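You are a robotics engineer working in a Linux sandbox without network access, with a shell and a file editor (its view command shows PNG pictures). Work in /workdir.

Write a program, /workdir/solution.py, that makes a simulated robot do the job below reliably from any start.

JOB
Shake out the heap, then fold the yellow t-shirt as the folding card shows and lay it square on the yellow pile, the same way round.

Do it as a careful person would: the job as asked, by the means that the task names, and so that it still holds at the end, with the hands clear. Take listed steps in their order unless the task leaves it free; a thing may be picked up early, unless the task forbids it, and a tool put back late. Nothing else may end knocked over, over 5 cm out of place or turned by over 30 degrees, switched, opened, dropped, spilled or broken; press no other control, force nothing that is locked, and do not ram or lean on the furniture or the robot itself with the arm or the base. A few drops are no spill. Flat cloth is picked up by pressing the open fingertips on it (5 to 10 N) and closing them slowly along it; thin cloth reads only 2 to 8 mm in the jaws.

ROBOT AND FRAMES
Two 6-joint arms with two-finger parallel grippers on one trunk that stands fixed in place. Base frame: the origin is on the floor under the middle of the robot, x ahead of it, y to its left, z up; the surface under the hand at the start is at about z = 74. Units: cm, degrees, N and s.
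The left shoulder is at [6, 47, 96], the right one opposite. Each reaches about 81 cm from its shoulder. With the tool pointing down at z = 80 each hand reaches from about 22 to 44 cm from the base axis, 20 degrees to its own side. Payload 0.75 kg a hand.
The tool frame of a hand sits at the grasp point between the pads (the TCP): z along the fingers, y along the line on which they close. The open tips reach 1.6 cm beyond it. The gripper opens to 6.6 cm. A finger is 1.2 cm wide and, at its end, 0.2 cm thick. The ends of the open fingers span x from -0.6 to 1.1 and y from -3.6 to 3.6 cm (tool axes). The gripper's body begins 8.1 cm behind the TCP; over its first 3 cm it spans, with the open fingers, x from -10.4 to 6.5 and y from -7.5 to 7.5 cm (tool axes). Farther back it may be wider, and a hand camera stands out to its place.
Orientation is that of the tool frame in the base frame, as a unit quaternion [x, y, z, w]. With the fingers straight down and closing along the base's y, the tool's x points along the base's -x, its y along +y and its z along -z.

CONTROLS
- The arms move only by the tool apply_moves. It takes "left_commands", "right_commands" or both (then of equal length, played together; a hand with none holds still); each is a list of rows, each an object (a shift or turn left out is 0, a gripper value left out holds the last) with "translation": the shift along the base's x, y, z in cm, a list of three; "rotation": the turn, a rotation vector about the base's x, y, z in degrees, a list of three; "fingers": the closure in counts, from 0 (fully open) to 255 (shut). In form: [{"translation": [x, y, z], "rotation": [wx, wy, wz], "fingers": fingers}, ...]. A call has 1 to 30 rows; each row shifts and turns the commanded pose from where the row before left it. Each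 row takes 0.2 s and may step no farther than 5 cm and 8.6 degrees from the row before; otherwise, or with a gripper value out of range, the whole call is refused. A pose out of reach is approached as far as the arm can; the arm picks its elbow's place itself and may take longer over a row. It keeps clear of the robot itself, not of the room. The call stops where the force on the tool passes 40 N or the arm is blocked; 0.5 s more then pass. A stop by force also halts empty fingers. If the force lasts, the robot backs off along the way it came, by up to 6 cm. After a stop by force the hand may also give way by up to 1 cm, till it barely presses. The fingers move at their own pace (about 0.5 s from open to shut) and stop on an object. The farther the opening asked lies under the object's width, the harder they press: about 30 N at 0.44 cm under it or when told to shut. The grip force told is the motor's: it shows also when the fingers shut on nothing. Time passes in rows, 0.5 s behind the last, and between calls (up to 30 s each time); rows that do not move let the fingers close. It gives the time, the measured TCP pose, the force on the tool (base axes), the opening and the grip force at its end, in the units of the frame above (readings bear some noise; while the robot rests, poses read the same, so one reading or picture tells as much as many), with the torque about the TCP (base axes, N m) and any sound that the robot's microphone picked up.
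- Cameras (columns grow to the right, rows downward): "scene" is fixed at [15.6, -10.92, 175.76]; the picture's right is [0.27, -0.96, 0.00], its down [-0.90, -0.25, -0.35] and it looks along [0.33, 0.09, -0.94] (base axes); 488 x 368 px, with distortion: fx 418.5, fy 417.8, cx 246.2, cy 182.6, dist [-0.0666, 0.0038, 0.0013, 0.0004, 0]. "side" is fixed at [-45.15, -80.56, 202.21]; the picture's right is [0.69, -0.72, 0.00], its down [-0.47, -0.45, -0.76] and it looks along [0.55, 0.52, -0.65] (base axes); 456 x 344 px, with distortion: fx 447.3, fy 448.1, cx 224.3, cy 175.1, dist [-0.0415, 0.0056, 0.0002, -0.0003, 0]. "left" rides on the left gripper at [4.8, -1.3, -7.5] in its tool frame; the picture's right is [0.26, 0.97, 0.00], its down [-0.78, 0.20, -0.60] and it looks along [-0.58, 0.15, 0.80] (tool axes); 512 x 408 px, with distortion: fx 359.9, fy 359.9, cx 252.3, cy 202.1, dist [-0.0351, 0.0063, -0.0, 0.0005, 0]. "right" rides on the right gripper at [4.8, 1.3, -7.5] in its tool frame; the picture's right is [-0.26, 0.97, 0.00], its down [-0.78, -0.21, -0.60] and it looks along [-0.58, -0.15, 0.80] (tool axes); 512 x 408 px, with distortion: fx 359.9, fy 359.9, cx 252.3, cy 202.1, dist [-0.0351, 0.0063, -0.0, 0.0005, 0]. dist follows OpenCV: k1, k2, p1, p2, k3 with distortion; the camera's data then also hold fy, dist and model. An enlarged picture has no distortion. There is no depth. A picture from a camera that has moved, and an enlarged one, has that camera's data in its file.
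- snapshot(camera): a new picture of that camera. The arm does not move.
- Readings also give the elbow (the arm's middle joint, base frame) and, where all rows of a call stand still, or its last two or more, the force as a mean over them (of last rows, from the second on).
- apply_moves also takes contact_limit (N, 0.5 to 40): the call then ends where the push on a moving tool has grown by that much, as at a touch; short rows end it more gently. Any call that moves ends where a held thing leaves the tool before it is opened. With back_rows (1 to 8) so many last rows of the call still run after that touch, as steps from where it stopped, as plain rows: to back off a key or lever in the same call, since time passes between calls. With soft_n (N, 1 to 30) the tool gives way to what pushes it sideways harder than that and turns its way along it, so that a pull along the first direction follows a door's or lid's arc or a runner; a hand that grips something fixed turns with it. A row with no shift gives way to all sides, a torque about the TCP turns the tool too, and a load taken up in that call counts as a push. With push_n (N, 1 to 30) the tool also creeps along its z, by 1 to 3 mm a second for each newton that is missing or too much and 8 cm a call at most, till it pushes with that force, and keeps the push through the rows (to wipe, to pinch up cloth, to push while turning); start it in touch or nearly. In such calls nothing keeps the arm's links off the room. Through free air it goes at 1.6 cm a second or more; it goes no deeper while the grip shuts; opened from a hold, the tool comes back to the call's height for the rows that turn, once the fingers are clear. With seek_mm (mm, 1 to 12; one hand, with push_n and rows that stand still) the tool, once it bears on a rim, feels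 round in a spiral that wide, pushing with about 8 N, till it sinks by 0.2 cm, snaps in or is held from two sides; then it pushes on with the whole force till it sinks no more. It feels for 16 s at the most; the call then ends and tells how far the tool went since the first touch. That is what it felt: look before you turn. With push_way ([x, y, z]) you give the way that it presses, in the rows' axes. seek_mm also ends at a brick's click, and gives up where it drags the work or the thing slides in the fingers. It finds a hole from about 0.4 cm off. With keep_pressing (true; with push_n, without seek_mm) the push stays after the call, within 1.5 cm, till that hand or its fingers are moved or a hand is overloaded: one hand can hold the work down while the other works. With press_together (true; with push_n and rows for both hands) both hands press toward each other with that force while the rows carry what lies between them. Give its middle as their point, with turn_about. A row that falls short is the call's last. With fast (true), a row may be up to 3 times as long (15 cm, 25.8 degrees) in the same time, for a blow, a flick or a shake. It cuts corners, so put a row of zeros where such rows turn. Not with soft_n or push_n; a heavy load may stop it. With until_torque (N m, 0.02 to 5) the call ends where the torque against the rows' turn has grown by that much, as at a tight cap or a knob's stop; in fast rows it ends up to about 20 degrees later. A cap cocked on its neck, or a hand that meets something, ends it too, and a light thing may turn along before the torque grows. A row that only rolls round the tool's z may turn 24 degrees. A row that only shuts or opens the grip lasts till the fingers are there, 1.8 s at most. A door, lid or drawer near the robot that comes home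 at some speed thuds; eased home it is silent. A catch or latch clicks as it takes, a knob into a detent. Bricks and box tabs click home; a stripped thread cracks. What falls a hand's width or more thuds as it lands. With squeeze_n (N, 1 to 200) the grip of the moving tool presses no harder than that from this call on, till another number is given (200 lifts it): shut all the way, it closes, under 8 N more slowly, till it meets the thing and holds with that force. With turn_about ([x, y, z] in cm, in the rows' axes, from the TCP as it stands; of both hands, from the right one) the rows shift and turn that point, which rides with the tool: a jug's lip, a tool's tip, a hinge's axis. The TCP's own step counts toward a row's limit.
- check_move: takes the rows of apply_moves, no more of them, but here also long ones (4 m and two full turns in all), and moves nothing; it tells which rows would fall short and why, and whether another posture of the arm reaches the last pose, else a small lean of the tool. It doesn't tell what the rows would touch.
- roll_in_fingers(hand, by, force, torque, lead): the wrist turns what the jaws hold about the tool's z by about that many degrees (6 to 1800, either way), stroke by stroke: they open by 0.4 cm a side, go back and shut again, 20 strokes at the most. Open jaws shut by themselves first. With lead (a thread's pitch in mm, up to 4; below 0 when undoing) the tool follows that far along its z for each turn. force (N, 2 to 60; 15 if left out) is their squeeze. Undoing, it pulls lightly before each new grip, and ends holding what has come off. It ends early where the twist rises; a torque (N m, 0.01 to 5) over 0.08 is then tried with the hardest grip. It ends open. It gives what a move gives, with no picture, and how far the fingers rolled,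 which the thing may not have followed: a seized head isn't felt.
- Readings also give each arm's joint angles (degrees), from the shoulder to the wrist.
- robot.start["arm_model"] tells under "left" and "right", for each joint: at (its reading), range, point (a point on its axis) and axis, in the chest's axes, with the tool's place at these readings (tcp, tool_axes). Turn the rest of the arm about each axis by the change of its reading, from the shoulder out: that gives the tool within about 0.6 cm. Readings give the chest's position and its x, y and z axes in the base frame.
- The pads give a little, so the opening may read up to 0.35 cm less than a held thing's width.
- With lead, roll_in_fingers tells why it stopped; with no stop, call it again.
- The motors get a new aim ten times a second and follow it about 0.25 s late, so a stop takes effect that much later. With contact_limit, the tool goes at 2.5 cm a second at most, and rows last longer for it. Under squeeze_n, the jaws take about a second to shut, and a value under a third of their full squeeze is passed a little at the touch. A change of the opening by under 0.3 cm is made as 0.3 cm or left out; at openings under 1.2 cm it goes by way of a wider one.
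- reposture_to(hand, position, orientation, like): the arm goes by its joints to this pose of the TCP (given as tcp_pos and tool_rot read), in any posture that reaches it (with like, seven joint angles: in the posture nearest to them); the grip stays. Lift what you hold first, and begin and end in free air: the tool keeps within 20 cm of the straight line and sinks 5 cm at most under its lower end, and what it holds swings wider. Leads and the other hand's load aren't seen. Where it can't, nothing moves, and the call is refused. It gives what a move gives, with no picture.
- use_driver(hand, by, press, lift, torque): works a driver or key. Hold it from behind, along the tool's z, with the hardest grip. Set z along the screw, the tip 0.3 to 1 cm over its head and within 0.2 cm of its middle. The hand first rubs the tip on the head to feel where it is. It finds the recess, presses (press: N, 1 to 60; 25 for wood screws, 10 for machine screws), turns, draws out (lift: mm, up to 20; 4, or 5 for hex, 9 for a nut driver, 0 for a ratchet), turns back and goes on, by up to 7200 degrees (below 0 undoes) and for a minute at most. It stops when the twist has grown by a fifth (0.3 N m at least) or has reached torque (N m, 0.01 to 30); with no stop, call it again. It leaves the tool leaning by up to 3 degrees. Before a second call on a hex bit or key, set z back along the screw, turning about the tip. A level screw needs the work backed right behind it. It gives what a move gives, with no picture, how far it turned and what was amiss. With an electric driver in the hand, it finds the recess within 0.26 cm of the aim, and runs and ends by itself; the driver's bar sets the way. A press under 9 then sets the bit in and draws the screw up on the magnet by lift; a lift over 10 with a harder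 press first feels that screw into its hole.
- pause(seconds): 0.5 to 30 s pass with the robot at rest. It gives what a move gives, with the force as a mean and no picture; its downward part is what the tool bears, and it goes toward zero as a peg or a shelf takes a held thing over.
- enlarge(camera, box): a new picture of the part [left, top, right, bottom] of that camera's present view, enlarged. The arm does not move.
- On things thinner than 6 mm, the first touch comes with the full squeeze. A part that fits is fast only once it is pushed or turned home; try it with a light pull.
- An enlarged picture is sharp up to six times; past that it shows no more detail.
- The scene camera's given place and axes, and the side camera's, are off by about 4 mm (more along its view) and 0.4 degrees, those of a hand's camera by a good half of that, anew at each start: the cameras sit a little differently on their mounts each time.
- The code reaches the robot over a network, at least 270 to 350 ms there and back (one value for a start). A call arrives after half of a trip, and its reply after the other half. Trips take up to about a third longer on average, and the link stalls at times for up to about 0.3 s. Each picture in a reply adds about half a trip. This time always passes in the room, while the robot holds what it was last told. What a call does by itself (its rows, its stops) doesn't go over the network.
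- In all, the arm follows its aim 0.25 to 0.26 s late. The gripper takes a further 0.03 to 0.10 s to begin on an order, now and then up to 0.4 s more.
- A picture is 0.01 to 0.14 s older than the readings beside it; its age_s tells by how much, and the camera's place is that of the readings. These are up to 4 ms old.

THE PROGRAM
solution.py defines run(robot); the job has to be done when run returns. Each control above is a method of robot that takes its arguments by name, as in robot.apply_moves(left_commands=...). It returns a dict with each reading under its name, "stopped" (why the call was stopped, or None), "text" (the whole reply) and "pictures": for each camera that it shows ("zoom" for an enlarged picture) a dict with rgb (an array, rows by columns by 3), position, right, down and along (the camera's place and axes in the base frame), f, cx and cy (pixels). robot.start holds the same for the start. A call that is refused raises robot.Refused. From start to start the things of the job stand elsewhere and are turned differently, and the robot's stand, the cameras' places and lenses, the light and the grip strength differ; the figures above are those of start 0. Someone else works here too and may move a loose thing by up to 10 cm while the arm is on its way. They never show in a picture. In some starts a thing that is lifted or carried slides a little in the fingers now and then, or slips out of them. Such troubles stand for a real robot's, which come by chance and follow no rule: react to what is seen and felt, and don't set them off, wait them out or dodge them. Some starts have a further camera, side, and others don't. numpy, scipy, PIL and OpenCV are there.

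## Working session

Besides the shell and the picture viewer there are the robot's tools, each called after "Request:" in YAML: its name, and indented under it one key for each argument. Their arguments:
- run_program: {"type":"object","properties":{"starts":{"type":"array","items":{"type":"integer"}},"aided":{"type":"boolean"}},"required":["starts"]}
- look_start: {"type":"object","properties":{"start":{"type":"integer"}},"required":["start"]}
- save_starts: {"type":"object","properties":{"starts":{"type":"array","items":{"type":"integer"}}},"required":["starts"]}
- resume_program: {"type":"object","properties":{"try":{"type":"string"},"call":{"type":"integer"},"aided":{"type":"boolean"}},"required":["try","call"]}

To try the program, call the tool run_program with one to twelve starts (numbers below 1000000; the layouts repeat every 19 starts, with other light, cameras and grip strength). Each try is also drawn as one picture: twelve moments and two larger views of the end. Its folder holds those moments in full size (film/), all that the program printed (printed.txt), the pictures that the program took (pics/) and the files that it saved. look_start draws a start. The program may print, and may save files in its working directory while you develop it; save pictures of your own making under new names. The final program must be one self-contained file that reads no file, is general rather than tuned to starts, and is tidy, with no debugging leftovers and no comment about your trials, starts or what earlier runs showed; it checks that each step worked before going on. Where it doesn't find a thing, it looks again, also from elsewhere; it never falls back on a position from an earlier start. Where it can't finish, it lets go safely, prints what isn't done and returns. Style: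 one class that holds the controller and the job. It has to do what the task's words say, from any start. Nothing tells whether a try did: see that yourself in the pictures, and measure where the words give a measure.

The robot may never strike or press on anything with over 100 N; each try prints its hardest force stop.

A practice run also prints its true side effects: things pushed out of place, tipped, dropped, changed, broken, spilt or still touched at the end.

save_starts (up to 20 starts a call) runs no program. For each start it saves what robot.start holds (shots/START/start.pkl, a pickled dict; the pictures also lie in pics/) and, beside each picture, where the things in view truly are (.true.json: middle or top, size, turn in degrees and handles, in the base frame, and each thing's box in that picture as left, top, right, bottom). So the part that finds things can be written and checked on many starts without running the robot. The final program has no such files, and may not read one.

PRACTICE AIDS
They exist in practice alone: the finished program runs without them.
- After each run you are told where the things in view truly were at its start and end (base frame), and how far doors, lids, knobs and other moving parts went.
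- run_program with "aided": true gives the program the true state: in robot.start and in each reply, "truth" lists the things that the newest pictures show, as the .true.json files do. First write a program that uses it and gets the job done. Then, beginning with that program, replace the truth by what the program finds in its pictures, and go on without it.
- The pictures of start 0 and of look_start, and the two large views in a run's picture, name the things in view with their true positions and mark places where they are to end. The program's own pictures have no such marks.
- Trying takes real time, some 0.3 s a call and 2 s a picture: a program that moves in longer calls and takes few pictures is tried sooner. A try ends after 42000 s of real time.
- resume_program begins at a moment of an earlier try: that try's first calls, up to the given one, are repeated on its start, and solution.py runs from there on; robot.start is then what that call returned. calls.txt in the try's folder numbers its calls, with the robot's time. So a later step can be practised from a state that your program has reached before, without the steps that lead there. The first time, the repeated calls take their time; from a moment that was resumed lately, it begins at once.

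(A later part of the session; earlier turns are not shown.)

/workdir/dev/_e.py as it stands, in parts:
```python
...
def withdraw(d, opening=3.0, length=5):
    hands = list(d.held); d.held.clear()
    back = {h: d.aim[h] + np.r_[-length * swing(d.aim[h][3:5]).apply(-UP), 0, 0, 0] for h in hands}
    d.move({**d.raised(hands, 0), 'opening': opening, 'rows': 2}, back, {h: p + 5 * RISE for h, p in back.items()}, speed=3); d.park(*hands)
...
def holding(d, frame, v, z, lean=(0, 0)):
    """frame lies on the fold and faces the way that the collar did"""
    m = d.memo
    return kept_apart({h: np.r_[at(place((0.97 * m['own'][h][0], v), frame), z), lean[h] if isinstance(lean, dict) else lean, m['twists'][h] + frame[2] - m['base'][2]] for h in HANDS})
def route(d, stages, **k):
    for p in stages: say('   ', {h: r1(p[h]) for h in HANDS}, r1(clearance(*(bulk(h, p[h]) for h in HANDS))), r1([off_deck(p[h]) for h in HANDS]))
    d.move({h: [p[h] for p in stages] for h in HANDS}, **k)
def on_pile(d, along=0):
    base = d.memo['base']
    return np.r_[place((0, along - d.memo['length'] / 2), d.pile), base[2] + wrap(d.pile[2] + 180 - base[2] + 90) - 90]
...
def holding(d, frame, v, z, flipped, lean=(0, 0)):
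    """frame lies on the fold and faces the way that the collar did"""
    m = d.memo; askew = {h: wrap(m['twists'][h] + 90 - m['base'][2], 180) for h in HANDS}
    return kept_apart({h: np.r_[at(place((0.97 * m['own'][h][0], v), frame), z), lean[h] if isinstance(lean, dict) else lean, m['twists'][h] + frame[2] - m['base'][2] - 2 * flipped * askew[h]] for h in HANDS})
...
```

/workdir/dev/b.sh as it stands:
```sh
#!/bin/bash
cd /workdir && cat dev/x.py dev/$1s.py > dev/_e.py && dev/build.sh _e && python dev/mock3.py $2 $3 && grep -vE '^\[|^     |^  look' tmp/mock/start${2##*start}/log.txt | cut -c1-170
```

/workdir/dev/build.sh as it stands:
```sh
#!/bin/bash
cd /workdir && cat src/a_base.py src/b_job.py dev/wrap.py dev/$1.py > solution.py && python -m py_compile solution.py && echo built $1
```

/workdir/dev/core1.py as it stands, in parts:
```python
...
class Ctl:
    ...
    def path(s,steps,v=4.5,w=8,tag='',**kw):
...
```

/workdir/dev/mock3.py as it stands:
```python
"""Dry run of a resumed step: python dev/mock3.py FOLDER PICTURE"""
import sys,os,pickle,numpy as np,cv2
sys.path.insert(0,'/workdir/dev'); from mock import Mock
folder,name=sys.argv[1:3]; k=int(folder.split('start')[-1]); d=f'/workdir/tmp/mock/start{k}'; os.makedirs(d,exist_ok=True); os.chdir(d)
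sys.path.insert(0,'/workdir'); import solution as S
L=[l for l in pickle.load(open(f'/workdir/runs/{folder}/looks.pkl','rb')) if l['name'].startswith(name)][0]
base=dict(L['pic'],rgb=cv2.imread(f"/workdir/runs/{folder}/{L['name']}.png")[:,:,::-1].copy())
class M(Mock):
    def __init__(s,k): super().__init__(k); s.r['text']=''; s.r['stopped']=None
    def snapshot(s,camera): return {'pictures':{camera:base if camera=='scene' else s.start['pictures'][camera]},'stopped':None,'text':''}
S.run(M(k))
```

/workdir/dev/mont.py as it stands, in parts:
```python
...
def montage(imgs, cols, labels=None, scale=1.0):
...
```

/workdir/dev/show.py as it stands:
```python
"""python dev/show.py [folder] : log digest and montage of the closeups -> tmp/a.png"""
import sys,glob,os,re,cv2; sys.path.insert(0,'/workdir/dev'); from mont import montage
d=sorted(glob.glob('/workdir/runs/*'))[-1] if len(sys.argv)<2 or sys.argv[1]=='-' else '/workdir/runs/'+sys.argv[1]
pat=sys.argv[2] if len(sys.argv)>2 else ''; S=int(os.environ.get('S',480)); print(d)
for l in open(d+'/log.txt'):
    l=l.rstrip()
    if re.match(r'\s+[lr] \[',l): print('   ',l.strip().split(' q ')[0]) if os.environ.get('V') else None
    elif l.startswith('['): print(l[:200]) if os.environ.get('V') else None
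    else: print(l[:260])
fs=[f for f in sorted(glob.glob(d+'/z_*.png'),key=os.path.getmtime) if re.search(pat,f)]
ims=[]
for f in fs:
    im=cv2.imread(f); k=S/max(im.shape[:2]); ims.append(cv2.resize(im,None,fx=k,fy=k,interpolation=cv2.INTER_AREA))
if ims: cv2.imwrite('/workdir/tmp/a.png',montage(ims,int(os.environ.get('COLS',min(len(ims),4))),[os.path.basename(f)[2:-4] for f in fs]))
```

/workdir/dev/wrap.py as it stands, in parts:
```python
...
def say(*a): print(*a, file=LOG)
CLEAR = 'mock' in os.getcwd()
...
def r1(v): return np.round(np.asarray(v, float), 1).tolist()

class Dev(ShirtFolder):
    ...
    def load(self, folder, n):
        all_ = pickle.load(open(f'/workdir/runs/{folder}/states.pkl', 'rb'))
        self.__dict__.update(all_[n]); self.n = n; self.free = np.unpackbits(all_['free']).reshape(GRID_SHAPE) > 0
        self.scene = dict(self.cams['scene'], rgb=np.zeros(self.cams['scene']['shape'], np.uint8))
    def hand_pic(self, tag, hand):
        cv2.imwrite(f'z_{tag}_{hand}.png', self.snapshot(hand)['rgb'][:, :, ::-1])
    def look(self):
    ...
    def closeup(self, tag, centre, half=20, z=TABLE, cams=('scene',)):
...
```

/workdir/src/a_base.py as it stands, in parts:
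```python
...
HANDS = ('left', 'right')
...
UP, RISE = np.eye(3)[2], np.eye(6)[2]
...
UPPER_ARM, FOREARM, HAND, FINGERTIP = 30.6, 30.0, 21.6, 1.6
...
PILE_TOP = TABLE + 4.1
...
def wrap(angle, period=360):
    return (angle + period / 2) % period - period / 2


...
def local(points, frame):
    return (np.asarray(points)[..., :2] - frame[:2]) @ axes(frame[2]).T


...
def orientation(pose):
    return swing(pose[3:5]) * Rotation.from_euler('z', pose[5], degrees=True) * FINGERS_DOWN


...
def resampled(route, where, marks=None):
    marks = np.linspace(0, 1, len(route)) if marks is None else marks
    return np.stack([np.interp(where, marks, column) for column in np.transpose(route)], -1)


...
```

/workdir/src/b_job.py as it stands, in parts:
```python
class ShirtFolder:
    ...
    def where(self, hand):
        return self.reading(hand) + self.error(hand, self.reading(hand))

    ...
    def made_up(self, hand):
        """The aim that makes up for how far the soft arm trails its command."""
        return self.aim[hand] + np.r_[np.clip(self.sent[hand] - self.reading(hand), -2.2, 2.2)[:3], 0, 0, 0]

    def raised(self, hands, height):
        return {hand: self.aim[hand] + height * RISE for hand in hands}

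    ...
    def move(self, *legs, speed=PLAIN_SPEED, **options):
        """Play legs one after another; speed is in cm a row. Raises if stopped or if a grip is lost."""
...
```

```bash
cd /workdir; python - <<'EOF'
s=open('dev/wrap.py').read()
s=s.replace("""        self.scene = dict(self.cams['scene'], rgb""","""        if CLEAR:
            for h in HANDS:
                R = orientation(self.sent[h]); self.robot.r[h + '_tcp_pos'] = (self.sent[h][:3] - FINGERTIP * R.apply(UP)).tolist(); self.robot.r[h + '_tool_rot'] = R.as_quat().tolist()
            self.state = self.robot.r
        self.scene = dict(self.cams['scene'], rgb""")
open('dev/wrap.py','w').write(s)
EOF
dev/b.sh e10 036_start3 v02
```

```text
built _e
variant {}
  at {'left': [8.9, 6.2], 'right': [-9.6, 6.2]} [0.1, 0.1]
  at {'left': [10.4, 6.5], 'right': [-11.1, 6.4]} [0.1, 0.1]
{'name': 'yellow t-shirt', 'centre': [44.9, -8.4, 77.5], 'corners': [[33.3, -5.5, 74.3], [50.2, -16.9, 79.9], [54.6, -8.5, 77.1], [43.0, 3.9, 74.5]], 'top_z': 84.3, 'own_
== end call 146 wall 0 t 9.1
```

Request:
resume_program:
  try: "036_start3"
  call: 134
  aided: true

```text
start 3: the program ran to its end; ended at 266 s after 5 calls; force stops 0; side effects: club tee is still touched; picture: runs/037_start3/film.png
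truly, at the start (base frame, cm): yellow t-shirt middle [44.9, -8.4, 77.5], its own corners (two of the hem, then the upper outer ends) [[47.4, -14.4, 74.1], [42.6, -9.3, 74.1], [45.9, 2.2, 74.1], [48.7, -5.9, 74.1]], the middle of its top edge [47.1, -6.7, 81.6], 17% lying open; folded yellow t-shirt middle [40.7, 22.7, 77.1], turned -85.0 degrees; folded yellow t-shirt middle [41.9, 23.5, 75.0], turned -87.0 degrees
truly, at the end (base frame, cm): yellow t-shirt middle [40.1, 21.3, 79.6], its own corners (two of the hem, then the upper outer ends) [[51.2, 22.2, 79.9], [47.9, 13.1, 83.0], [41.1, 23.1, 78.6], [41.0, 16.6, 79.8]], the middle of its top edge [50.3, 20.3, 81.8], 25% lying open; folded yellow t-shirt middle [40.7, 22.7, 77.1], turned -85.0 degrees; folded yellow t-shirt middle [41.9, 23.5, 75.0], turned -87.0 degrees; folding card middle [78.1, 23.3, 88.5], turned -100.0 degrees
truly, parts that move: brown carton left bottom flap turns from 90 (shut) to 0 (open) degrees: 0 at the start, 0 to 0 on the way, 0 at the end; brown carton front bottom flap turns from 90 (shut) to 0 (open) degrees: 0 at the start, 0 to 0 on the way, 0 at the end; brown carton left wall turns from 90 (shut) to 0 (open) degrees: 2 at the start, 2 to 2 on the way, 2 at the end; brown carton left top flap turns from 90 (shut) to 0 (open) degrees: 0 at the start, 0 to 0 on the way, 0 at the end; brown carton back bottom flap turns from 90 (shut) to 0 (open) degrees: 0 at the start, 0 to 0 on the way, 0 at the end
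```

```bash
cd /workdir; V=1 S=500 COLS=4 python dev/show.py | grep -v "^    {" | sed 's/ *left joints allow.*//' | cut -c1-220
```

```text
/workdir/runs/037_start3
variant {}
[135] start 3r wall 26 t 262.3
    l [45.0, 30.8, 82.3, 1.4, -64.4, -37.9] err [-0.4, 0.4, 0.2] F [-1.5, -0.8, 0.3] w 0.68
    r [45.3, 14.4, 81.2, 8.1, 56.0, -107.2] err [-0.3, -0.5, -0.9] F [-2.2, -0.7, 0.9] w 0.78
[136] start 2r wall 46 t 263.5
    l [45.0, 31.7, 82.2, 0.7, -64.3, -38.3] err [-0.6, -0.2, 0.1] F [-2.1, -1.3, 0.9] w 0.61
    r [45.2, 13.1, 79.7, 6.3, 53.6, -107.6] err [-0.7, -0.3, -2.4] F [3.2, 5.1, -1.8] w 0.78
  at {'left': [8.7, 5.6], 'right': [-9.9, 5.4]} [2.1, 4.5]
[139] start 2r wall 92 t 266.3 stopped in row 2 (left hand): the held thing left the tool; the commanded pose is now the measured one
    l [45.4, 33.4, 82.3, 1.2, -64.4, -38.1] err [-0.5, 0.0, 0.2] F [-0.1, 0.0, 0.4] w 0.0
    r [45.8, 11.2, 79.6, 5.8, 53.5, -107.7] err [-0.3, -0.7, -2.5] F [-0.3, 1.3, 0.3] w 0.82
!! EXPECT a move was stopped (stopped in row 2 (left hand): the held thing left the tool; the commanded pose is now the measured one)
!! FAILED a move was stopped (stopped in row 2 (left hand): the held thing left the tool; the commanded pose is now the measured one)
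== end call 139 wall 92 t 266.3
```

```bash
cd /workdir; python - <<'EOF'
import sys,cv2,glob; sys.path.insert(0,'dev'); from mont import montage
fs=sorted(glob.glob('runs/037_start3/z_*.png')); print(fs, sorted(glob.glob('runs/037_start3/film/*')))
ims=[cv2.imread(f) for f in fs]+[cv2.imread(f) for f in sorted(glob.glob('runs/037_start3/film/*'))[-2:]]
ims=[cv2.resize(i,None,fx=800/max(i.shape[:2]),fy=800/max(i.shape[:2])) for i in ims]
cv2.imwrite('tmp/a.png',montage(ims,2,['']*4))
EOF
```

```text
['runs/037_start3/z_pull0_scene.png', 'runs/037_start3/z_pull0_side.png'] ['runs/037_start3/film/00_241s.png', 'runs/037_start3/film/01_241s.png', 'runs/037_start3/film/02_241s.png', 'runs/037_start3/film/03_255s.png', 'runs/037_start3/film/04_255s.png', 'runs/037_start3/film/05_255s.png', 'runs/037_start3/film/06_255s.png', 'runs/037_start3/film/07_255s.png', 'runs/037_start3/film/08_255s.png', 'runs/037_start3/film/09_266s.png', 'runs/037_start3/film/10_266s.png', 'runs/037_start3/film/11_266s.png']
```

View /workdir/tmp/a.png

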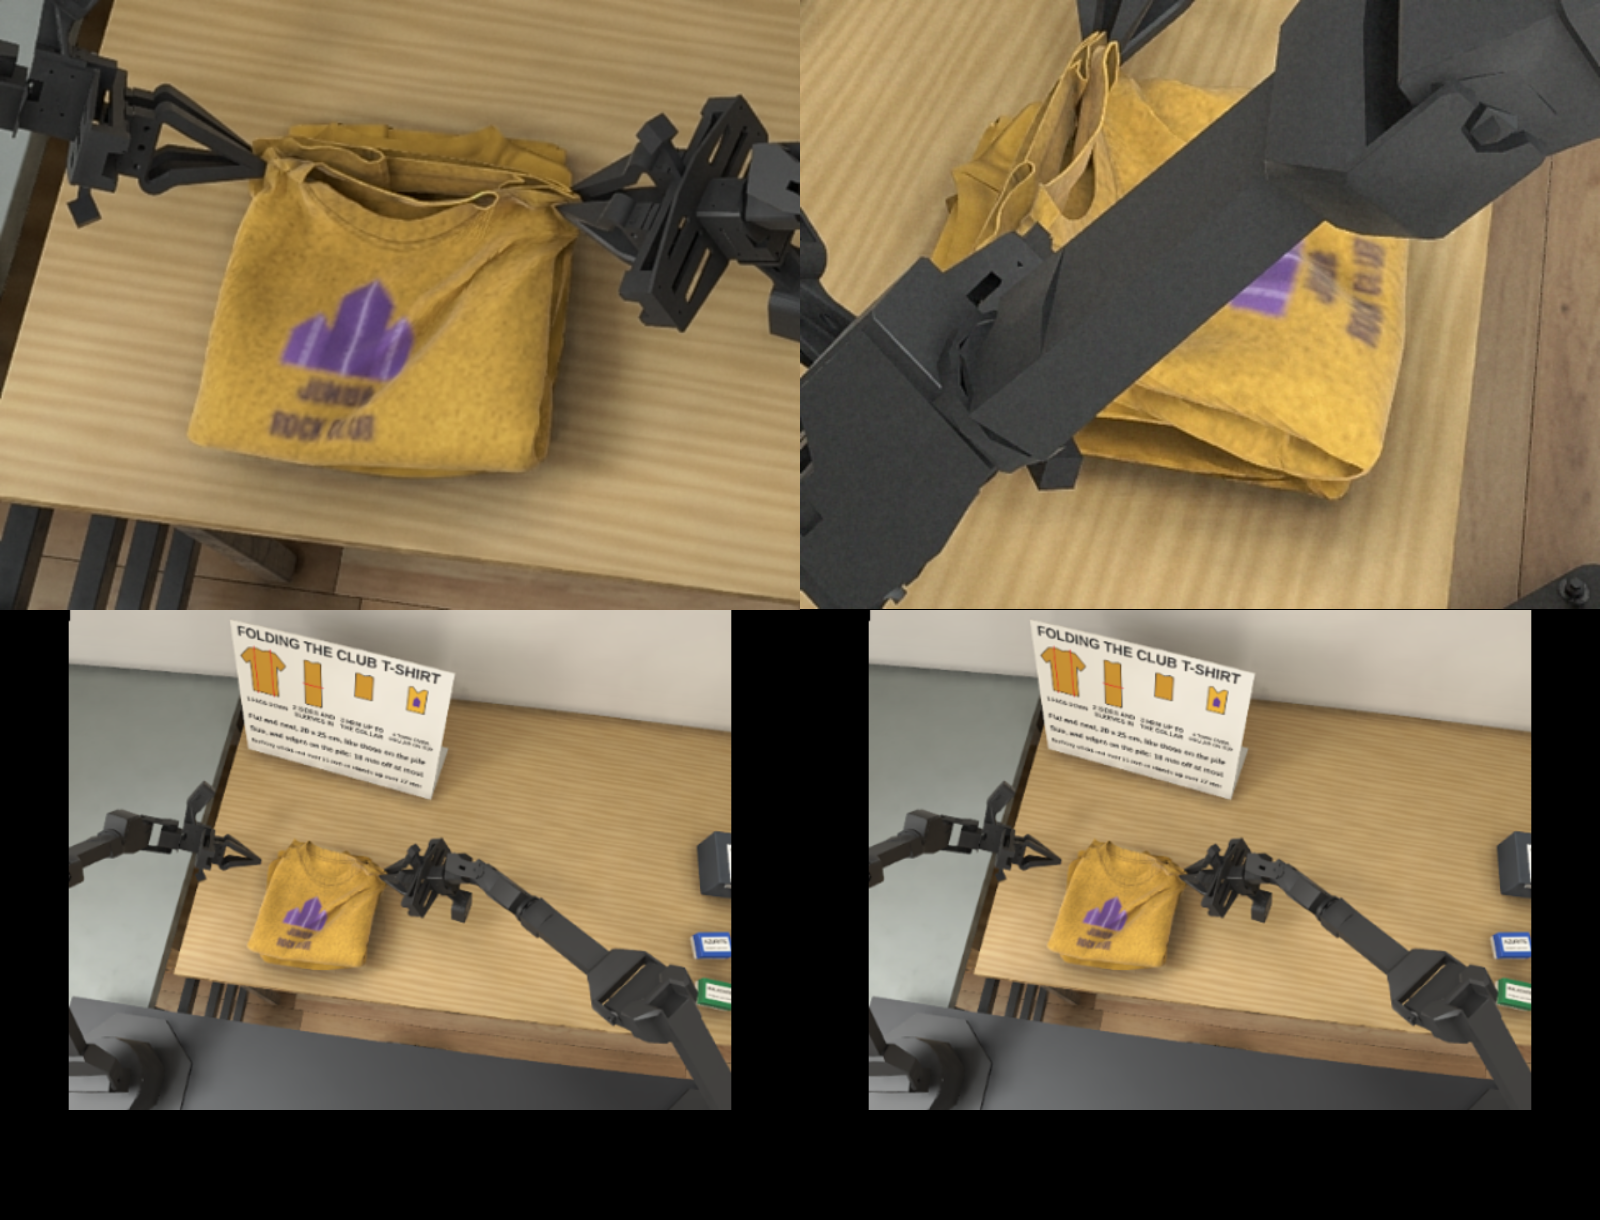

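```bash
cd /workdir; python - <<'EOF'
import sys,cv2,glob; sys.path.insert(0,'dev'); from mont import montage
fs=['runs/036_start3/z_hang_scene.png','runs/036_start3/z_hang_right.png','runs/036_start3/z_hang_left.png','runs/035_start3/z_free_scene.png','runs/036_start3/z_free_scene.png']+glob.glob('runs/028_start3/z_free_scene.png')
ims=[cv2.imread(f) for f in fs]
ims=[cv2.resize(i,None,fx=660/max(i.shape[:2]),fy=660/max(i.shape[:2])) for i in ims]
cv2.imwrite('tmp/a.png',montage(ims,3,[f[5:] for f in fs]))
EOF
grep -v "^    {" runs/036_start3/log.txt | cut -c1-200 | head -30
```

```text
variant {}
  look v01_start 124 T [[37.1, -11.4, 75.3], [46.7, -12.2, 75.6], [38.0, -2.8, 75.7], [44.1, -5.9, 74.5]] neck [40.0, -13.2, 74.3] open 0.27 top 78.9 pile [39.6, 22.9, 1.0]
  ends [-12.2, 12.0]
  spots {'left': [-5.7, 6.3], 'right': [7.8, 6.3]} mid 0.8 shoulder 11.1 sides [-9.0, 10.7]
  scoop {'left': [32.7, -8.0, 74.0, 19.0, -3.9, -46.1], 'right': [46.2, -8.8, 74.0, -5.2, 6.1, 40.5]} {'left': 6.4, 'right': 6.4}
[125] start 11r wall 7 t 245.6  left joints allow a turn about the tool's z of: [210.0, -130.0] | right joints allow a turn about the tool's z of: [180.0, -170.0]
     l [30.0, -9.3, 76.9, 21.3, -7.6, -46.7] err [-0.4, 0.9, -0.9] F [-0.9, 3.8, 0.0] w 6.36 q [73, 58, 0, 53, -24, 57, 37]
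     r [48.8, -12.2, 77.9, -4.9, 5.9, 39.8] err [0.6, -0.9, 0.1] F [1.4, 0.9, 0.1] w 6.46 q [37, 54, 0, 55, 5, 70, -5]
[126] start 10r push wall 84 t 248.4  left joints allow a turn about the tool's z of: [210.0, -140.0] | right joints allow a turn about the tool's z of: [170.0, -170.0]
     l [32.7, -8.5, 74.9, 21.3, -7.3, -47.2] err [-1.0, -0.2, -2.4] F [-0.9, 0.1, 5.8] w 0.71 q [70, 60, 0, 51, -24, 55, 35]
     r [46.3, -8.4, 74.4, -4.1, 6.6, 39.7] err [1.3, -1.0, -1.8] F [1.6, -1.6, 10.7] w 0.68 q [42, 57, 0, 56, 6, 64, 0]
  widths [0.71, 0.68] {'left': [0.0, -0.4], 'right': [0.1, 0.4]}
  slant {'left': np.float64(63.70845483106672), 'right': np.float64(41.96340943669163)}
[127] start 29r wall 215 t 255.1  left joints allow a turn about the tool's z of: [50.0, -290.0] | right joints allow a turn about the tool's z of: [20.0, -320.0]
     l [28.0, 30.3, 100.7, 0.7, -64.6, -87.6] err [-0.3, 0.2, 0.1] F [-1.3, -1.4, -0.4] w 0.65 q [-5, -16, 0, 138, 63, 81, -117]
     r [29.3, 14.2, 98.4, -2.2, 38.3, -88.9] err [0.7, -0.4, -2.2] F [2.9, 4.7, 0.4] w 0.61 q [64, 39, 0, 51, 20, 55, 146]
[132] start 10r wall 293 t 259.9  left joints allow a turn about the tool's z of: [80.0, -260.0] | right joints allow a turn about the tool's z of: [60.0, -290.0]
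     l [44.9, 30.9, 82.5, 1.5, -64.3, -38.1] err [-0.5, 0.5, 0.4] F [-2.7, 0.3, 0.8] w 0.65 q [-3, 36, 0, 109, 70, 71, -89]
     r [45.2, 14.4, 81.4, 7.7, 55.9, -106.9] err [-0.4, -0.5, -0.7] F [-1.0, -0.6, 1.6] w 0.58 q [51, 63, 0, 48, 57, 30, 116]
  at {'left': [7.8, 5.4], 'right': [-8.6, 5.5]}
[135] start 7r wall 346 t 263.3  left joints allow a turn about the tool's z of: [90.0, -250.0] | right joints allow a turn about the tool's z of: [50.0, -290.0]
     l [44.7, 35.8, 89.1, 0.7, -64.8, -37.6] err [-0.5, 0.1, -0.7] F [0.2, 0.0, -1.2] w 3.03 q [-10, 27, 0, 107, 62, 80, -80]
     r [44.7, 9.1, 87.3, 5.9, 52.9, -108.2] err [-0.1, -0.8, -3.1] F [0.1, 0.0, -1.3] w 2.99 q [47, 48, 0, 65, 55, 34, 117]
[136] start 9r wall 348 t 266.0  left joints allow a turn about the tool's z of: [170.0, -170.0] | right joints allow a turn about the tool's z of: [170.0, -180.0]
     l [20.0, 61.7, 104.0, -0.6, -0.9, 46.1] err [0.1, -0.2, -0.0] F [-0.8, 0.4, -0.9] w 3.03 q [-43, -28, 0, 118, -3, 91, 3]
     r [20.3, -66.0, 104.3, -0.5, 0.5, -54.2] err [0.4, -0.1, 0.3] F [-1.8, 0.5, -1.6] w 2.99 q [-50, -22, 0, 112, -3, 88, 4]
  look v02_start 137 T [[50.5, 24.7, 78.8], [51.5, 16.9, 80.1], [39.8, 24.3, 78.6], [40.3, 18.1, 79.9]] neck [47.8, 22.0, 78.7] open 0.27 top 82.7 pile [39.6, 22.9, 1.0]
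{'name': 'yellow t-shirt', 'centre': [39.1, 22.6, 79.6], 'corners': [[29.2, 33.8, 79.1], [29.7, 13.0, 80.0], [51.8, 13.1, 79.6], [51.8, 31.7, 78.8]], 'top_z': 82.7, 'own_corners': [[50.5, 24.7, 78.8],
== end call 139 wall 351 t 266.0
```

View /workdir/tmp/a.png

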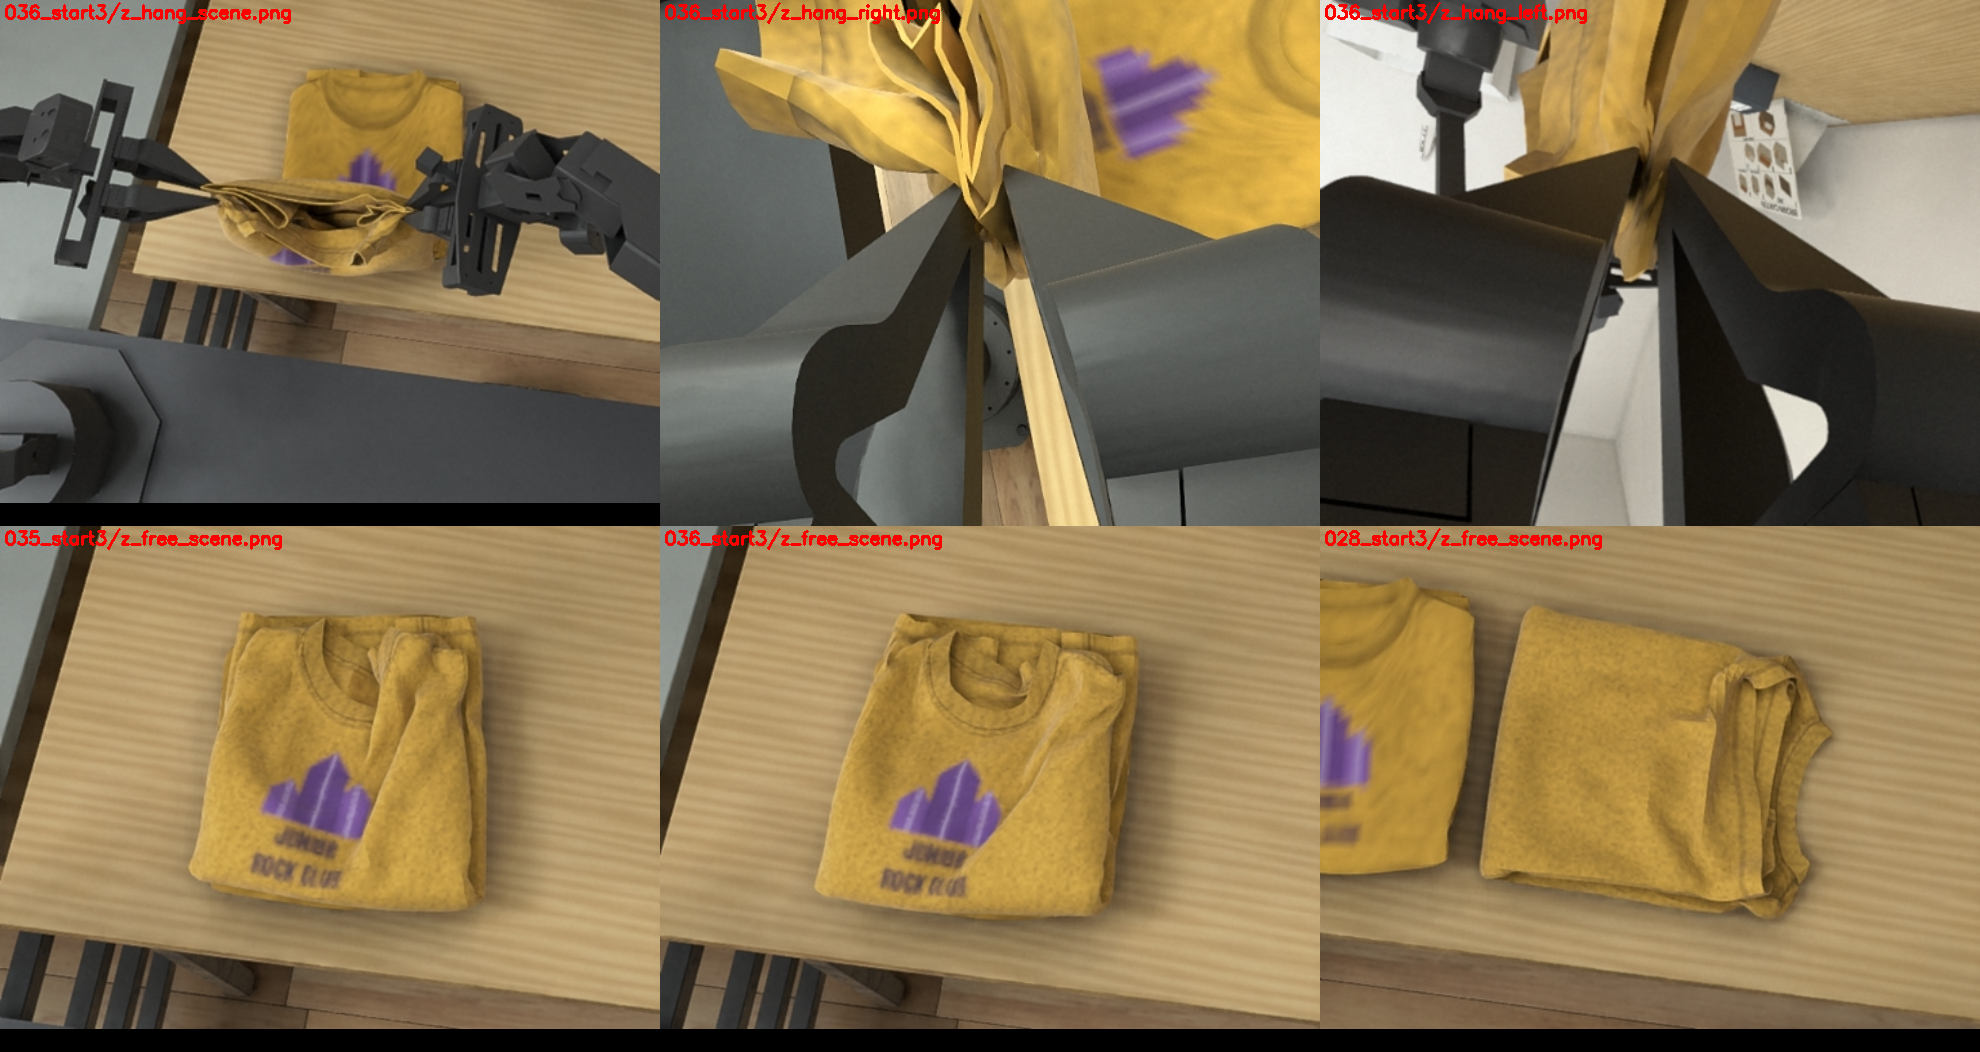

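```bash
cd /workdir; for r in 025 026 027 029 031 032 033 034; do echo "== $r"; sed -n '/^def main/,/^$/p' runs/${r}_start3/solution.py | head -14 | cut -c1-170; grep -E "widths|scoop|!!" runs/${r}_start3/log.txt | cut -c1-170; ls runs/${r}_start3/z_*.png | xargs -n1 basename | tr '\n' ' '; echo; done
```

```text
== 025
def main(d):
    begin(d, '023_start3', 113)
    hem_fold(d)
    d.let_go(*HANDS)
    shot(d, 'free', 20); d.ends()
  scoop {'left': [28.1, 3.8, 74.0, 21.9, -8.3, -180.9], 'right': [44.1, 5.0, 74.0, 27.4, 8.2, 28.8]} {'left': 4.2, 'right': 4.2}
!! EXPECT a move was stopped (stopped in row 3 (left hand): the force on the tool passed its limit at 44 N (the readings are from after the stop) (hand on the robot's bod
!! FAILED a move was stopped (stopped in row 3 (left hand): the force on the tool passed its limit at 44 N (the readings are from after the stop) (hand on the robot's bod

== 026
def main(d):
    begin(d, '023_start3', 113)
    hem_fold(d, sides=(1, -1), reach=72)
    d.let_go(*HANDS)
    shot(d, 'free', 20); d.ends()
  scoop {'left': [44.1, 5.0, 74.0, -0.5, -8.0, -3.8], 'right': [28.1, 3.8, 74.0, 8.3, -5.6, 2.5]} {'left': 4.2, 'right': 4.2}
  widths [0.61, 0.48] {'left': [0.0, 0.4], 'right': [0.1, 0.7]}
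z_down_scene.png z_down_side.png z_drawn_scene.png z_drawn_side.png z_free_scene.png z_free_side.png z_mid_scene.png z_mid_side.png 
== 027
def main(d):
    begin(d, '023_start3', 113)
    hem_fold(d)
    d.let_go(*HANDS)
    shot(d, 'free', 20); d.ends()
  scoop {'left': [44.1, 5.2, 74.0, -4.1, -7.0, -0.6], 'right': [28.1, 4.0, 74.0, 6.3, -6.7, 2.6]} {'left': 4.0, 'right': 4.0}
  widths [0.41, 0.48] {'left': [0.1, 0.4], 'right': [0.1, 0.2]}
!! EXPECT a hand did not get where it was sent
!! FAILED a hand did not get where it was sent
z_drawn_scene.png 
== 029
def main(d):
    begin(d, '028_start3', 123)
    take_collar_end(d)
    d.closeup('grip', GRID[d.shirt].mean(0), 22, TABLE, ('scene',))
    lift_and_turn(d)
    lay_on_pile(d, {'left': (-30, -5), 'right': (-25, 30)})
    withdraw(d, 4.0)
    d.look(); d.closeup('free', d.pile, 20, PILE_TOP, ('scene', 'side')); say(d.T)
  scoop {'left': [31.4, -8.2, 74.0, 29.1, -0.2, -16.3], 'right': [47.4, -9.2, 74.0, 0.7, 16.0, 177.4]} {'left': 6.0, 'right': 6.0}
  widths [0.24, 0.68] {'left': [-0.4, -0.4], 'right': [0.0, -0.2]}
z_down_scene.png z_down_side.png z_free_scene.png z_free_side.png z_grip_scene.png z_hang_scene.png z_hang_side.png 
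== 031
def main(d):
    begin(d, '028_start3', 123)
    take_collar_end(d)
    d.closeup('grip', GRID[d.shirt].mean(0), 22, TABLE, ('side',))
    lift_and_turn(d)
    lay_on_pile(d, {'left': (-20, -22), 'right': (-18, 30)})
    withdraw(d, 4.0)
    d.look(); d.closeup('free', d.pile, 20, PILE_TOP, ('scene', 'side')); say(d.T)
  scoop {'left': [32.6, -8.3, 74.0, 27.8, -1.3, -40.4], 'right': [46.2, -9.1, 74.0, -8.1, 16.1, 187.3]} {'left': 6.3, 'right': 6.3}
  widths [0.82, 0.82] {'left': [-0.5, -1.0], 'right': [0.0, -0.3]}
z_down_scene.png z_down_side.png z_free_scene.png z_free_side.png z_grip_side.png z_hang_scene.png z_hang_side.png 
== 032
def main(d):
    begin(d, '028_start3', 123)
    take_collar_end(d)
    d.closeup('grip', GRID[d.shirt].mean(0), 22, TABLE, ('side',))
    lift_and_turn(d)
    lay_on_pile(d, end_z=4.3)
    withdraw(d, 3.5)
    d.look(); d.closeup('free', d.pile, 20, PILE_TOP, ('scene', 'side')); say(d.T)
  scoop {'left': [31.8, -8.4, 74.0, 26.1, -1.6, -50.0], 'right': [46.5, -9.2, 74.0, -14.4, 12.5, 55.0]} {'left': 5.5, 'right': 5.5}
  widths [0.17, 0.65] {'left': [-0.6, -0.9], 'right': [0.5, -0.1]}
z_down_scene.png z_down_side.png z_free_scene.png z_free_side.png z_grip_side.png z_hang_scene.png z_hang_side.png 
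== 033
def main(d):
    begin(d, '028_start3', 123); out = []
    scene = dict(d.scene)
    P = [{'left': [30.0, -10.5, 77.3, 26.1, -1.6, -50], 'right': [48.7, -10.8, 77.3, -14.4, 12.5, 55]},
         {'left': [30.0, -10.5, 81, 26.1, -1.6, -50], 'right': [48.7, -10.8, 81, -14.4, 12.5, 55]},
         {'left': [48, 8, 78, -4, -7, 0], 'right': [30, -10, 78, 6, -7, 0]},
         {'left': [30, 8, 78, 0, 0, -40], 'right': [48, -10, 78, 0, 16, 180]},
         {'left': [47, -10, 79, 15, -35, -60], 'right': [29, 9, 79, 10, 25, 60]}]
    for p in P[:4]:
        p = {h: np.array(v, float) for h, v in p.items()}
        d.move({**{h: v + 8 * RISE for h, v in p.items()}, 'opening': 5.5, 'speed': 10}, {}, {**p, 'speed': 3.5}, {})
        for h in HANDS:
            pic = d.snapshot(h); out.append(dict(hand=h, pic=pic, reading=d.reading(h), error=d.error(h, d.reading(h))))
        d.move(d.raised(HANDS, 8)); d.park()

== 034
def main(d):
    global scoop
    scoop = scoop_film
    begin(d, '028_start3', 123)
    take_collar_end(d)
    d.move(d.raised(HANDS, 6), speed=3)
    for h in HANDS: d.hand_pic('up', h)
  scoop {'left': [31.8, -8.4, 74.0, 26.1, -1.6, -50.0], 'right': [46.5, -9.2, 74.0, -14.4, 12.5, 55.0]} {'left': 5.5, 'right': 5.5}
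z_s0_left.png z_s0_right.png z_s1_left.png z_s1_right.png z_s2_left.png z_s2_right.png z_s3_left.png z_s3_right.png z_up_left.png z_up_right.png ls: cannot access 'runs/025_start3/z_*.png': No such file or directory
basename: missing operand
Try 'basename --help' for more information.
ls: cannot access 'runs/033_start3/z_*.png': No such file or directory
basename: missing operand
Try 'basename --help' for more information.
```

```bash
cd /workdir; python - <<'EOF'
import sys,cv2,glob; sys.path.insert(0,'dev'); from mont import montage
fs=[f'runs/{r}_start3/z_{t}_scene.png' for r in ('029','031','032') for t in ('hang','down','free')]
ims=[cv2.imread(f) for f in fs]
ims=[cv2.resize(i,None,fx=560/max(i.shape[:2]),fy=560/max(i.shape[:2])) for i in ims]
cv2.imwrite('tmp/a.png',montage(ims,3,[f[5:] for f in fs]))
EOF
```

```text
(no output)
```

View /workdir/tmp/a.png

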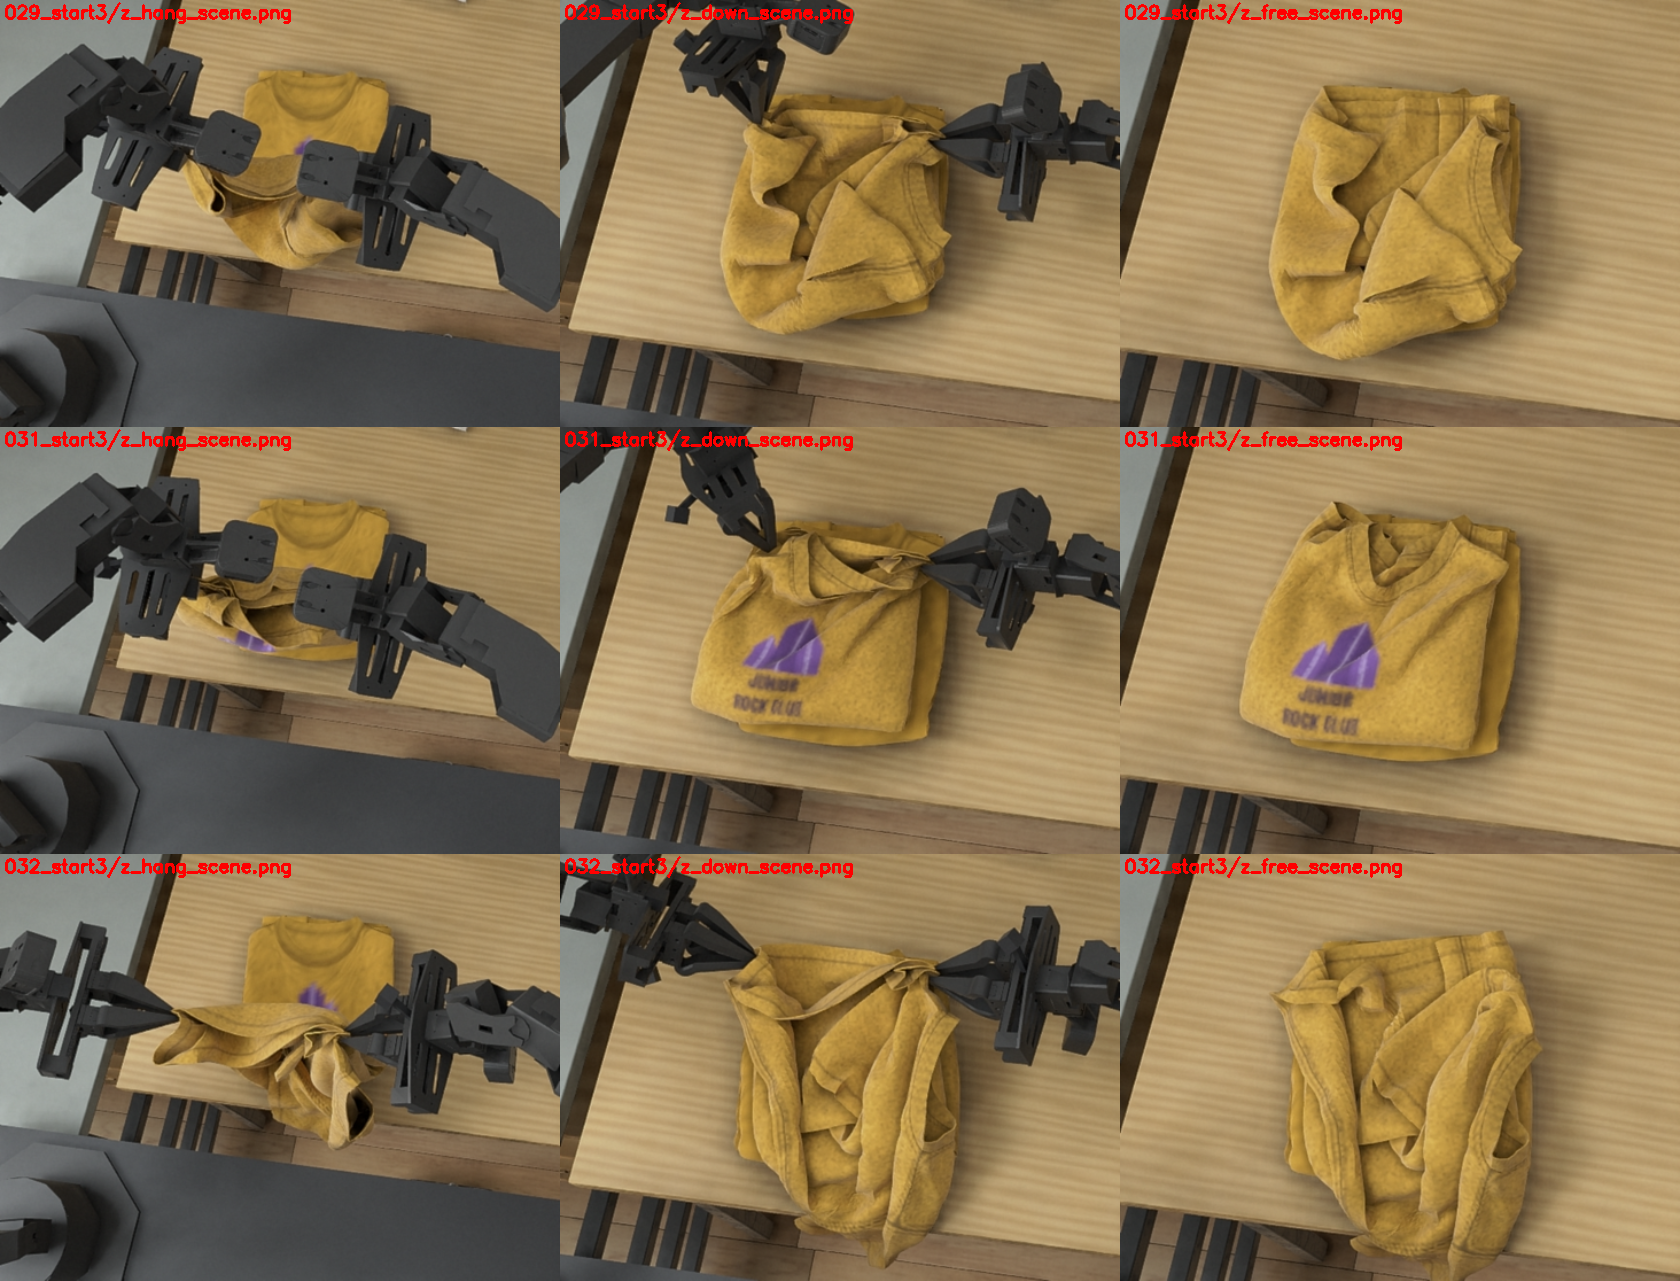

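```bash
cd /workdir; cat > dev/e10s.py <<'EOF'
def main(d):
    d.load('036_start3', 131); m = d.memo
    hang = np.mean([m['own'][h][1] for h in HANDS]); end = on_pile(d); m['wider'] = 2.2
    def stage(v, z, s): return holding(d, end, -v, PILE_TOP + z, 1, s * np.array((50, 45)))
    def lag(): return {h: (d.made_up(h) - d.aim[h]) * (1, 0, 1, 0, 0, 0) for h in HANDS}
    def plus(p, l): return {h: p[h] + l[h] for h in HANDS}
    d.move(plus(stage(0.5, hang + 5, 0), {h: 0.7 * v for h, v in lag().items()}), stage(0.5, hang + 2.5, 0), speed=2)
    l = lag(); d.move(plus(stage(0.5, hang + 1.5, 0), l), speed=2)
    d.closeup('wide', end[:2], 22, PILE_TOP + 12, ('scene',)); d.hand_pic('wide', 'right')
    d.move({**d.raised(HANDS, 0), 'rows': 2}, squeeze_n=5)
    d.closeup('soft', end[:2], 22, PILE_TOP + 12, ('scene',)); d.hand_pic('soft', 'right')
    path = resampled([(0.5, hang + 1.5), (1.0, hang - 0.5), (0.5 * hang, 0.75 * hang), (0.8 * hang, 0.45 * hang), (hang + 0.3, 4.0)], np.linspace(0, 1, 9))
    stages = [stage(v, z, s) for (v, z), s in zip(path, np.linspace(0, 1, 9))]
    for part in (stages[1:5], stages[5:]):
        l = lag(); route(d, [plus(p, l) for p in part], speed=3)
    say('  at', {h: r1(local(d.where(h), d.pile)) for h in HANDS})
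    d.closeup('down', d.pile, 20, PILE_TOP, ('scene', 'side'))
    withdraw(d, 3.0, 6)
    d.look(); d.closeup('free', d.pile, 20, PILE_TOP, ('scene', 'side')); say(d.T)
EOF
dev/b.sh e10 036_start3 v02
```

```text
built _e
variant {}
    {'left': [28.1, 31.4, 97.1, 1.1, -63.7, -82.8], 'right': [28.4, 13.4, 97.1, -0.7, 42.0, -94.6]} 22.7 [15.6, 17.6]
    {'left': [28.3, 31.4, 96.1, 1.1, -63.7, -76.5], 'right': [28.6, 13.4, 96.1, -0.7, 42.0, -95.5]} 22.7 [14.6, 16.8]
    {'left': [32.5, 31.4, 94.0, 1.1, -63.7, -70.3], 'right': [32.8, 13.5, 94.0, -0.7, 42.0, -98.9]} 22.7 [15.5, 17.3]
    {'left': [36.6, 31.5, 92.0, 1.1, -63.7, -64.0], 'right': [36.9, 13.6, 92.0, -0.7, 42.0, -102.0]} 22.7 [17.2, 18.7]
    {'left': [39.4, 31.6, 89.2, 1.1, -63.7, -57.8], 'right': [39.7, 13.6, 89.2, 0.2, 43.7, -104.1]} 22.9 [18.1, 19.0]
    {'left': [42.1, 31.6, 86.4, 1.1, -63.7, -51.5], 'right': [42.5, 13.7, 86.4, 2.6, 47.5, -106.0]} 23.4 [19.5, 19.6]
    {'left': [44.1, 31.6, 84.3, 1.1, -63.7, -45.3], 'right': [44.5, 13.7, 84.3, 4.9, 50.8, -107.4]} 23.8 [20.7, 19.9]
    {'left': [46.1, 31.7, 82.1, 1.1, -63.7, -39.0], 'right': [46.5, 13.7, 82.1, 7.9, 54.9, -108.7]} 24.2 [22.2, 20.3]
  at {'left': [8.6, 6.7], 'right': [-9.3, 6.7]}
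{'name': 'yellow t-shirt', 'centre': [44.9, -8.4, 77.5], 'corners': [[33.3, -5.5, 74.3], [50.2, -16.9, 79.9], [54.6, -8.5, 77.1], [43.0, 3.9, 74.5]], 'top_z': 84.3, 'own_
== end call 147 wall 0 t 12.7
```

Request:
resume_program:
  try: "036_start3"
  call: 131
  aided: true

```text
start 3: the program ran to its end; ended at 275 s after 16 calls; force stops 0; side effects: none; picture: runs/038_start3/film.png
truly, at the start (base frame, cm): yellow t-shirt middle [44.9, -8.4, 77.5], its own corners (two of the hem, then the upper outer ends) [[47.4, -14.4, 74.1], [42.6, -9.3, 74.1], [45.9, 2.2, 74.1], [48.7, -5.9, 74.1]], the middle of its top edge [47.1, -6.7, 81.6], 17% lying open; folded yellow t-shirt middle [40.7, 22.7, 77.1], turned -85.0 degrees; folded yellow t-shirt middle [41.9, 23.5, 75.0], turned -87.0 degrees
truly, at the end (base frame, cm): yellow t-shirt middle [39.8, 21.3, 79.5], its own corners (two of the hem, then the upper outer ends) [[50.9, 24.7, 78.8], [52.6, 16.6, 79.5], [40.6, 22.6, 78.6], [41.2, 17.5, 79.3]], the middle of its top edge [50.5, 22.3, 79.1], 28% lying open; amethyst box middle [33.5, -62.8, 75.7], turned -85.0 degrees; malachite box middle [33.5, -52.6, 75.7], turned -96.0 degrees; brown carton left bottom flap middle [35.0, -78.5, 74.8], turned to 0.0 degrees (shut 90.0, open 0.0); pyrite box middle [42.7, -62.8, 75.7], turned -93.0 degrees; brown carton front bottom flap middle [34.6, -82.0, 74.2], turned to 0.0 degrees (shut 90.0, open 0.0); azurite box middle [42.7, -52.6, 75.7], turned -83.0 degrees; brown carton left wall middle [43.0, -78.5, 74.8], turned to 2.0 degrees (shut 90.0, open 0.0); brown carton middle [43.0, -82.0, 74.2], turned -90.0 degrees; brown carton left top flap middle [51.0, -78.5, 74.8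], turned to 0.0 degrees (shut 90.0, open 0.0); brown carton back bottom flap middle [34.6, -96.0, 75.1], turned to 0.0 degrees (shut 90.0, open 0.0)
truly, parts that move: brown carton left bottom flap turns from 90 (shut) to 0 (open) degrees: 0 at the start, 0 to 0 on the way, 0 at the end; brown carton front bottom flap turns from 90 (shut) to 0 (open) degrees: 0 at the start, 0 to 0 on the way, 0 at the end; brown carton left wall turns from 90 (shut) to 0 (open) degrees: 2 at the start, 2 to 2 on the way, 2 at the end; brown carton left top flap turns from 90 (shut) to 0 (open) degrees: 0 at the start, 0 to 0 on the way, 0 at the end; brown carton back bottom flap turns from 90 (shut) to 0 (open) degrees: 0 at the start, 0 to 0 on the way, 0 at the end
```

```bash
cd /workdir; V=1 S=500 COLS=4 python dev/show.py | grep -v "^    {" | sed 's/ *left joints allow.*//' | cut -c1-220
```

```text
/workdir/runs/038_start3
variant {}
[132] start 5r wall 31 t 258.9
    l [27.5, 31.4, 99.7, 0.1, -64.8, -89.2] err [-0.3, 0.1, 0.6] F [0.5, -2.5, 1.1] w 0.65
    r [28.3, 13.1, 98.1, -1.8, 39.4, -88.8] err [0.2, -0.2, -1.0] F [1.5, 3.5, -0.2] w 0.61
[133] start 1r wall 48 t 259.9
    l [28.0, 31.5, 98.1, 0.7, -64.7, -88.9] err [-0.1, 0.2, 0.6] F [0.3, -2.7, 0.6] w 0.65
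    r [28.3, 13.0, 97.8, -1.7, 39.3, -89.1] err [0.4, -0.3, -1.3] F [1.1, 5.3, 1.0] w 0.61
[136] start 2r wall 80 t 262.1
    l [28.0, 31.4, 98.0, 0.5, -64.8, -88.8] err [-0.1, 0.1, 0.5] F [0.2, -1.7, 0.3] w 0.65
    r [28.4, 13.1, 97.7, -1.6, 39.2, -89.1] err [0.5, -0.3, -1.4] F [1.2, 5.3, 0.8] w 0.71
[139] start 5r wall 140 t 265.1
    l [36.2, 31.6, 91.7, 1.0, -64.9, -63.4] err [-0.5, 0.1, 0.3] F [-2.6, -3.0, -0.1] w 0.65
    r [36.1, 12.9, 92.3, -2.5, 39.4, -101.7] err [-0.3, -0.6, -1.1] F [-3.4, -2.8, 0.5] w 0.71
[140] start 5r wall 176 t 267.1
    l [46.1, 31.8, 82.1, 1.1, -64.5, -38.2] err [-0.5, 0.2, 0.2] F [-2.4, -0.8, 1.4] w 0.61
    r [46.2, 13.6, 82.7, 7.7, 55.4, -107.9] err [-0.5, -0.1, -0.5] F [-0.1, 1.1, 0.4] w 0.71
  at {'left': [8.7, 6.7], 'right': [-9.4, 6.4]}
[143] start 7r wall 223 t 270.8
    l [46.0, 37.0, 88.7, 0.9, -65.0, -37.3] err [-0.6, 0.0, -0.8] F [0.7, 1.1, -2.1] w 3.03
    r [45.9, 8.1, 88.7, 5.1, 51.2, -109.1] err [-0.0, -0.7, -2.9] F [2.1, 1.9, 0.4] w 3.03
[144] start 9r wall 226 t 273.5
    l [20.2, 62.0, 104.3, -0.2, -0.3, 46.4] err [0.3, 0.1, 0.3] F [-0.4, 0.0, 0.0] w 3.03
    r [20.0, -65.9, 103.3, -0.6, 0.5, -54.2] err [0.1, -0.0, -0.7] F [-1.4, 1.4, -0.7] w 3.03
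  look v01_start 145 T [[50.9, 24.7, 78.8], [52.6, 16.6, 79.5], [40.6, 22.6, 78.6], [41.2, 17.5, 79.3]] neck [50.5, 22.3, 79.1] open 0.28 top 82.1 pile [40.0, 23.7, -1.5]
{'name': 'yellow t-shirt', 'centre': [39.8, 21.3, 79.5], 'corners': [[29.4, 31.7, 78.8], [30.7, 10.0, 79.1], [53.1, 12.9, 78.6], [51.1, 32.4, 78.5]], 'top_z': 82.1, 'own_corners': [[50.9, 24.7, 78.8], [52.6, 16.6, 79.5],
== end call 147 wall 229 t 273.5
```

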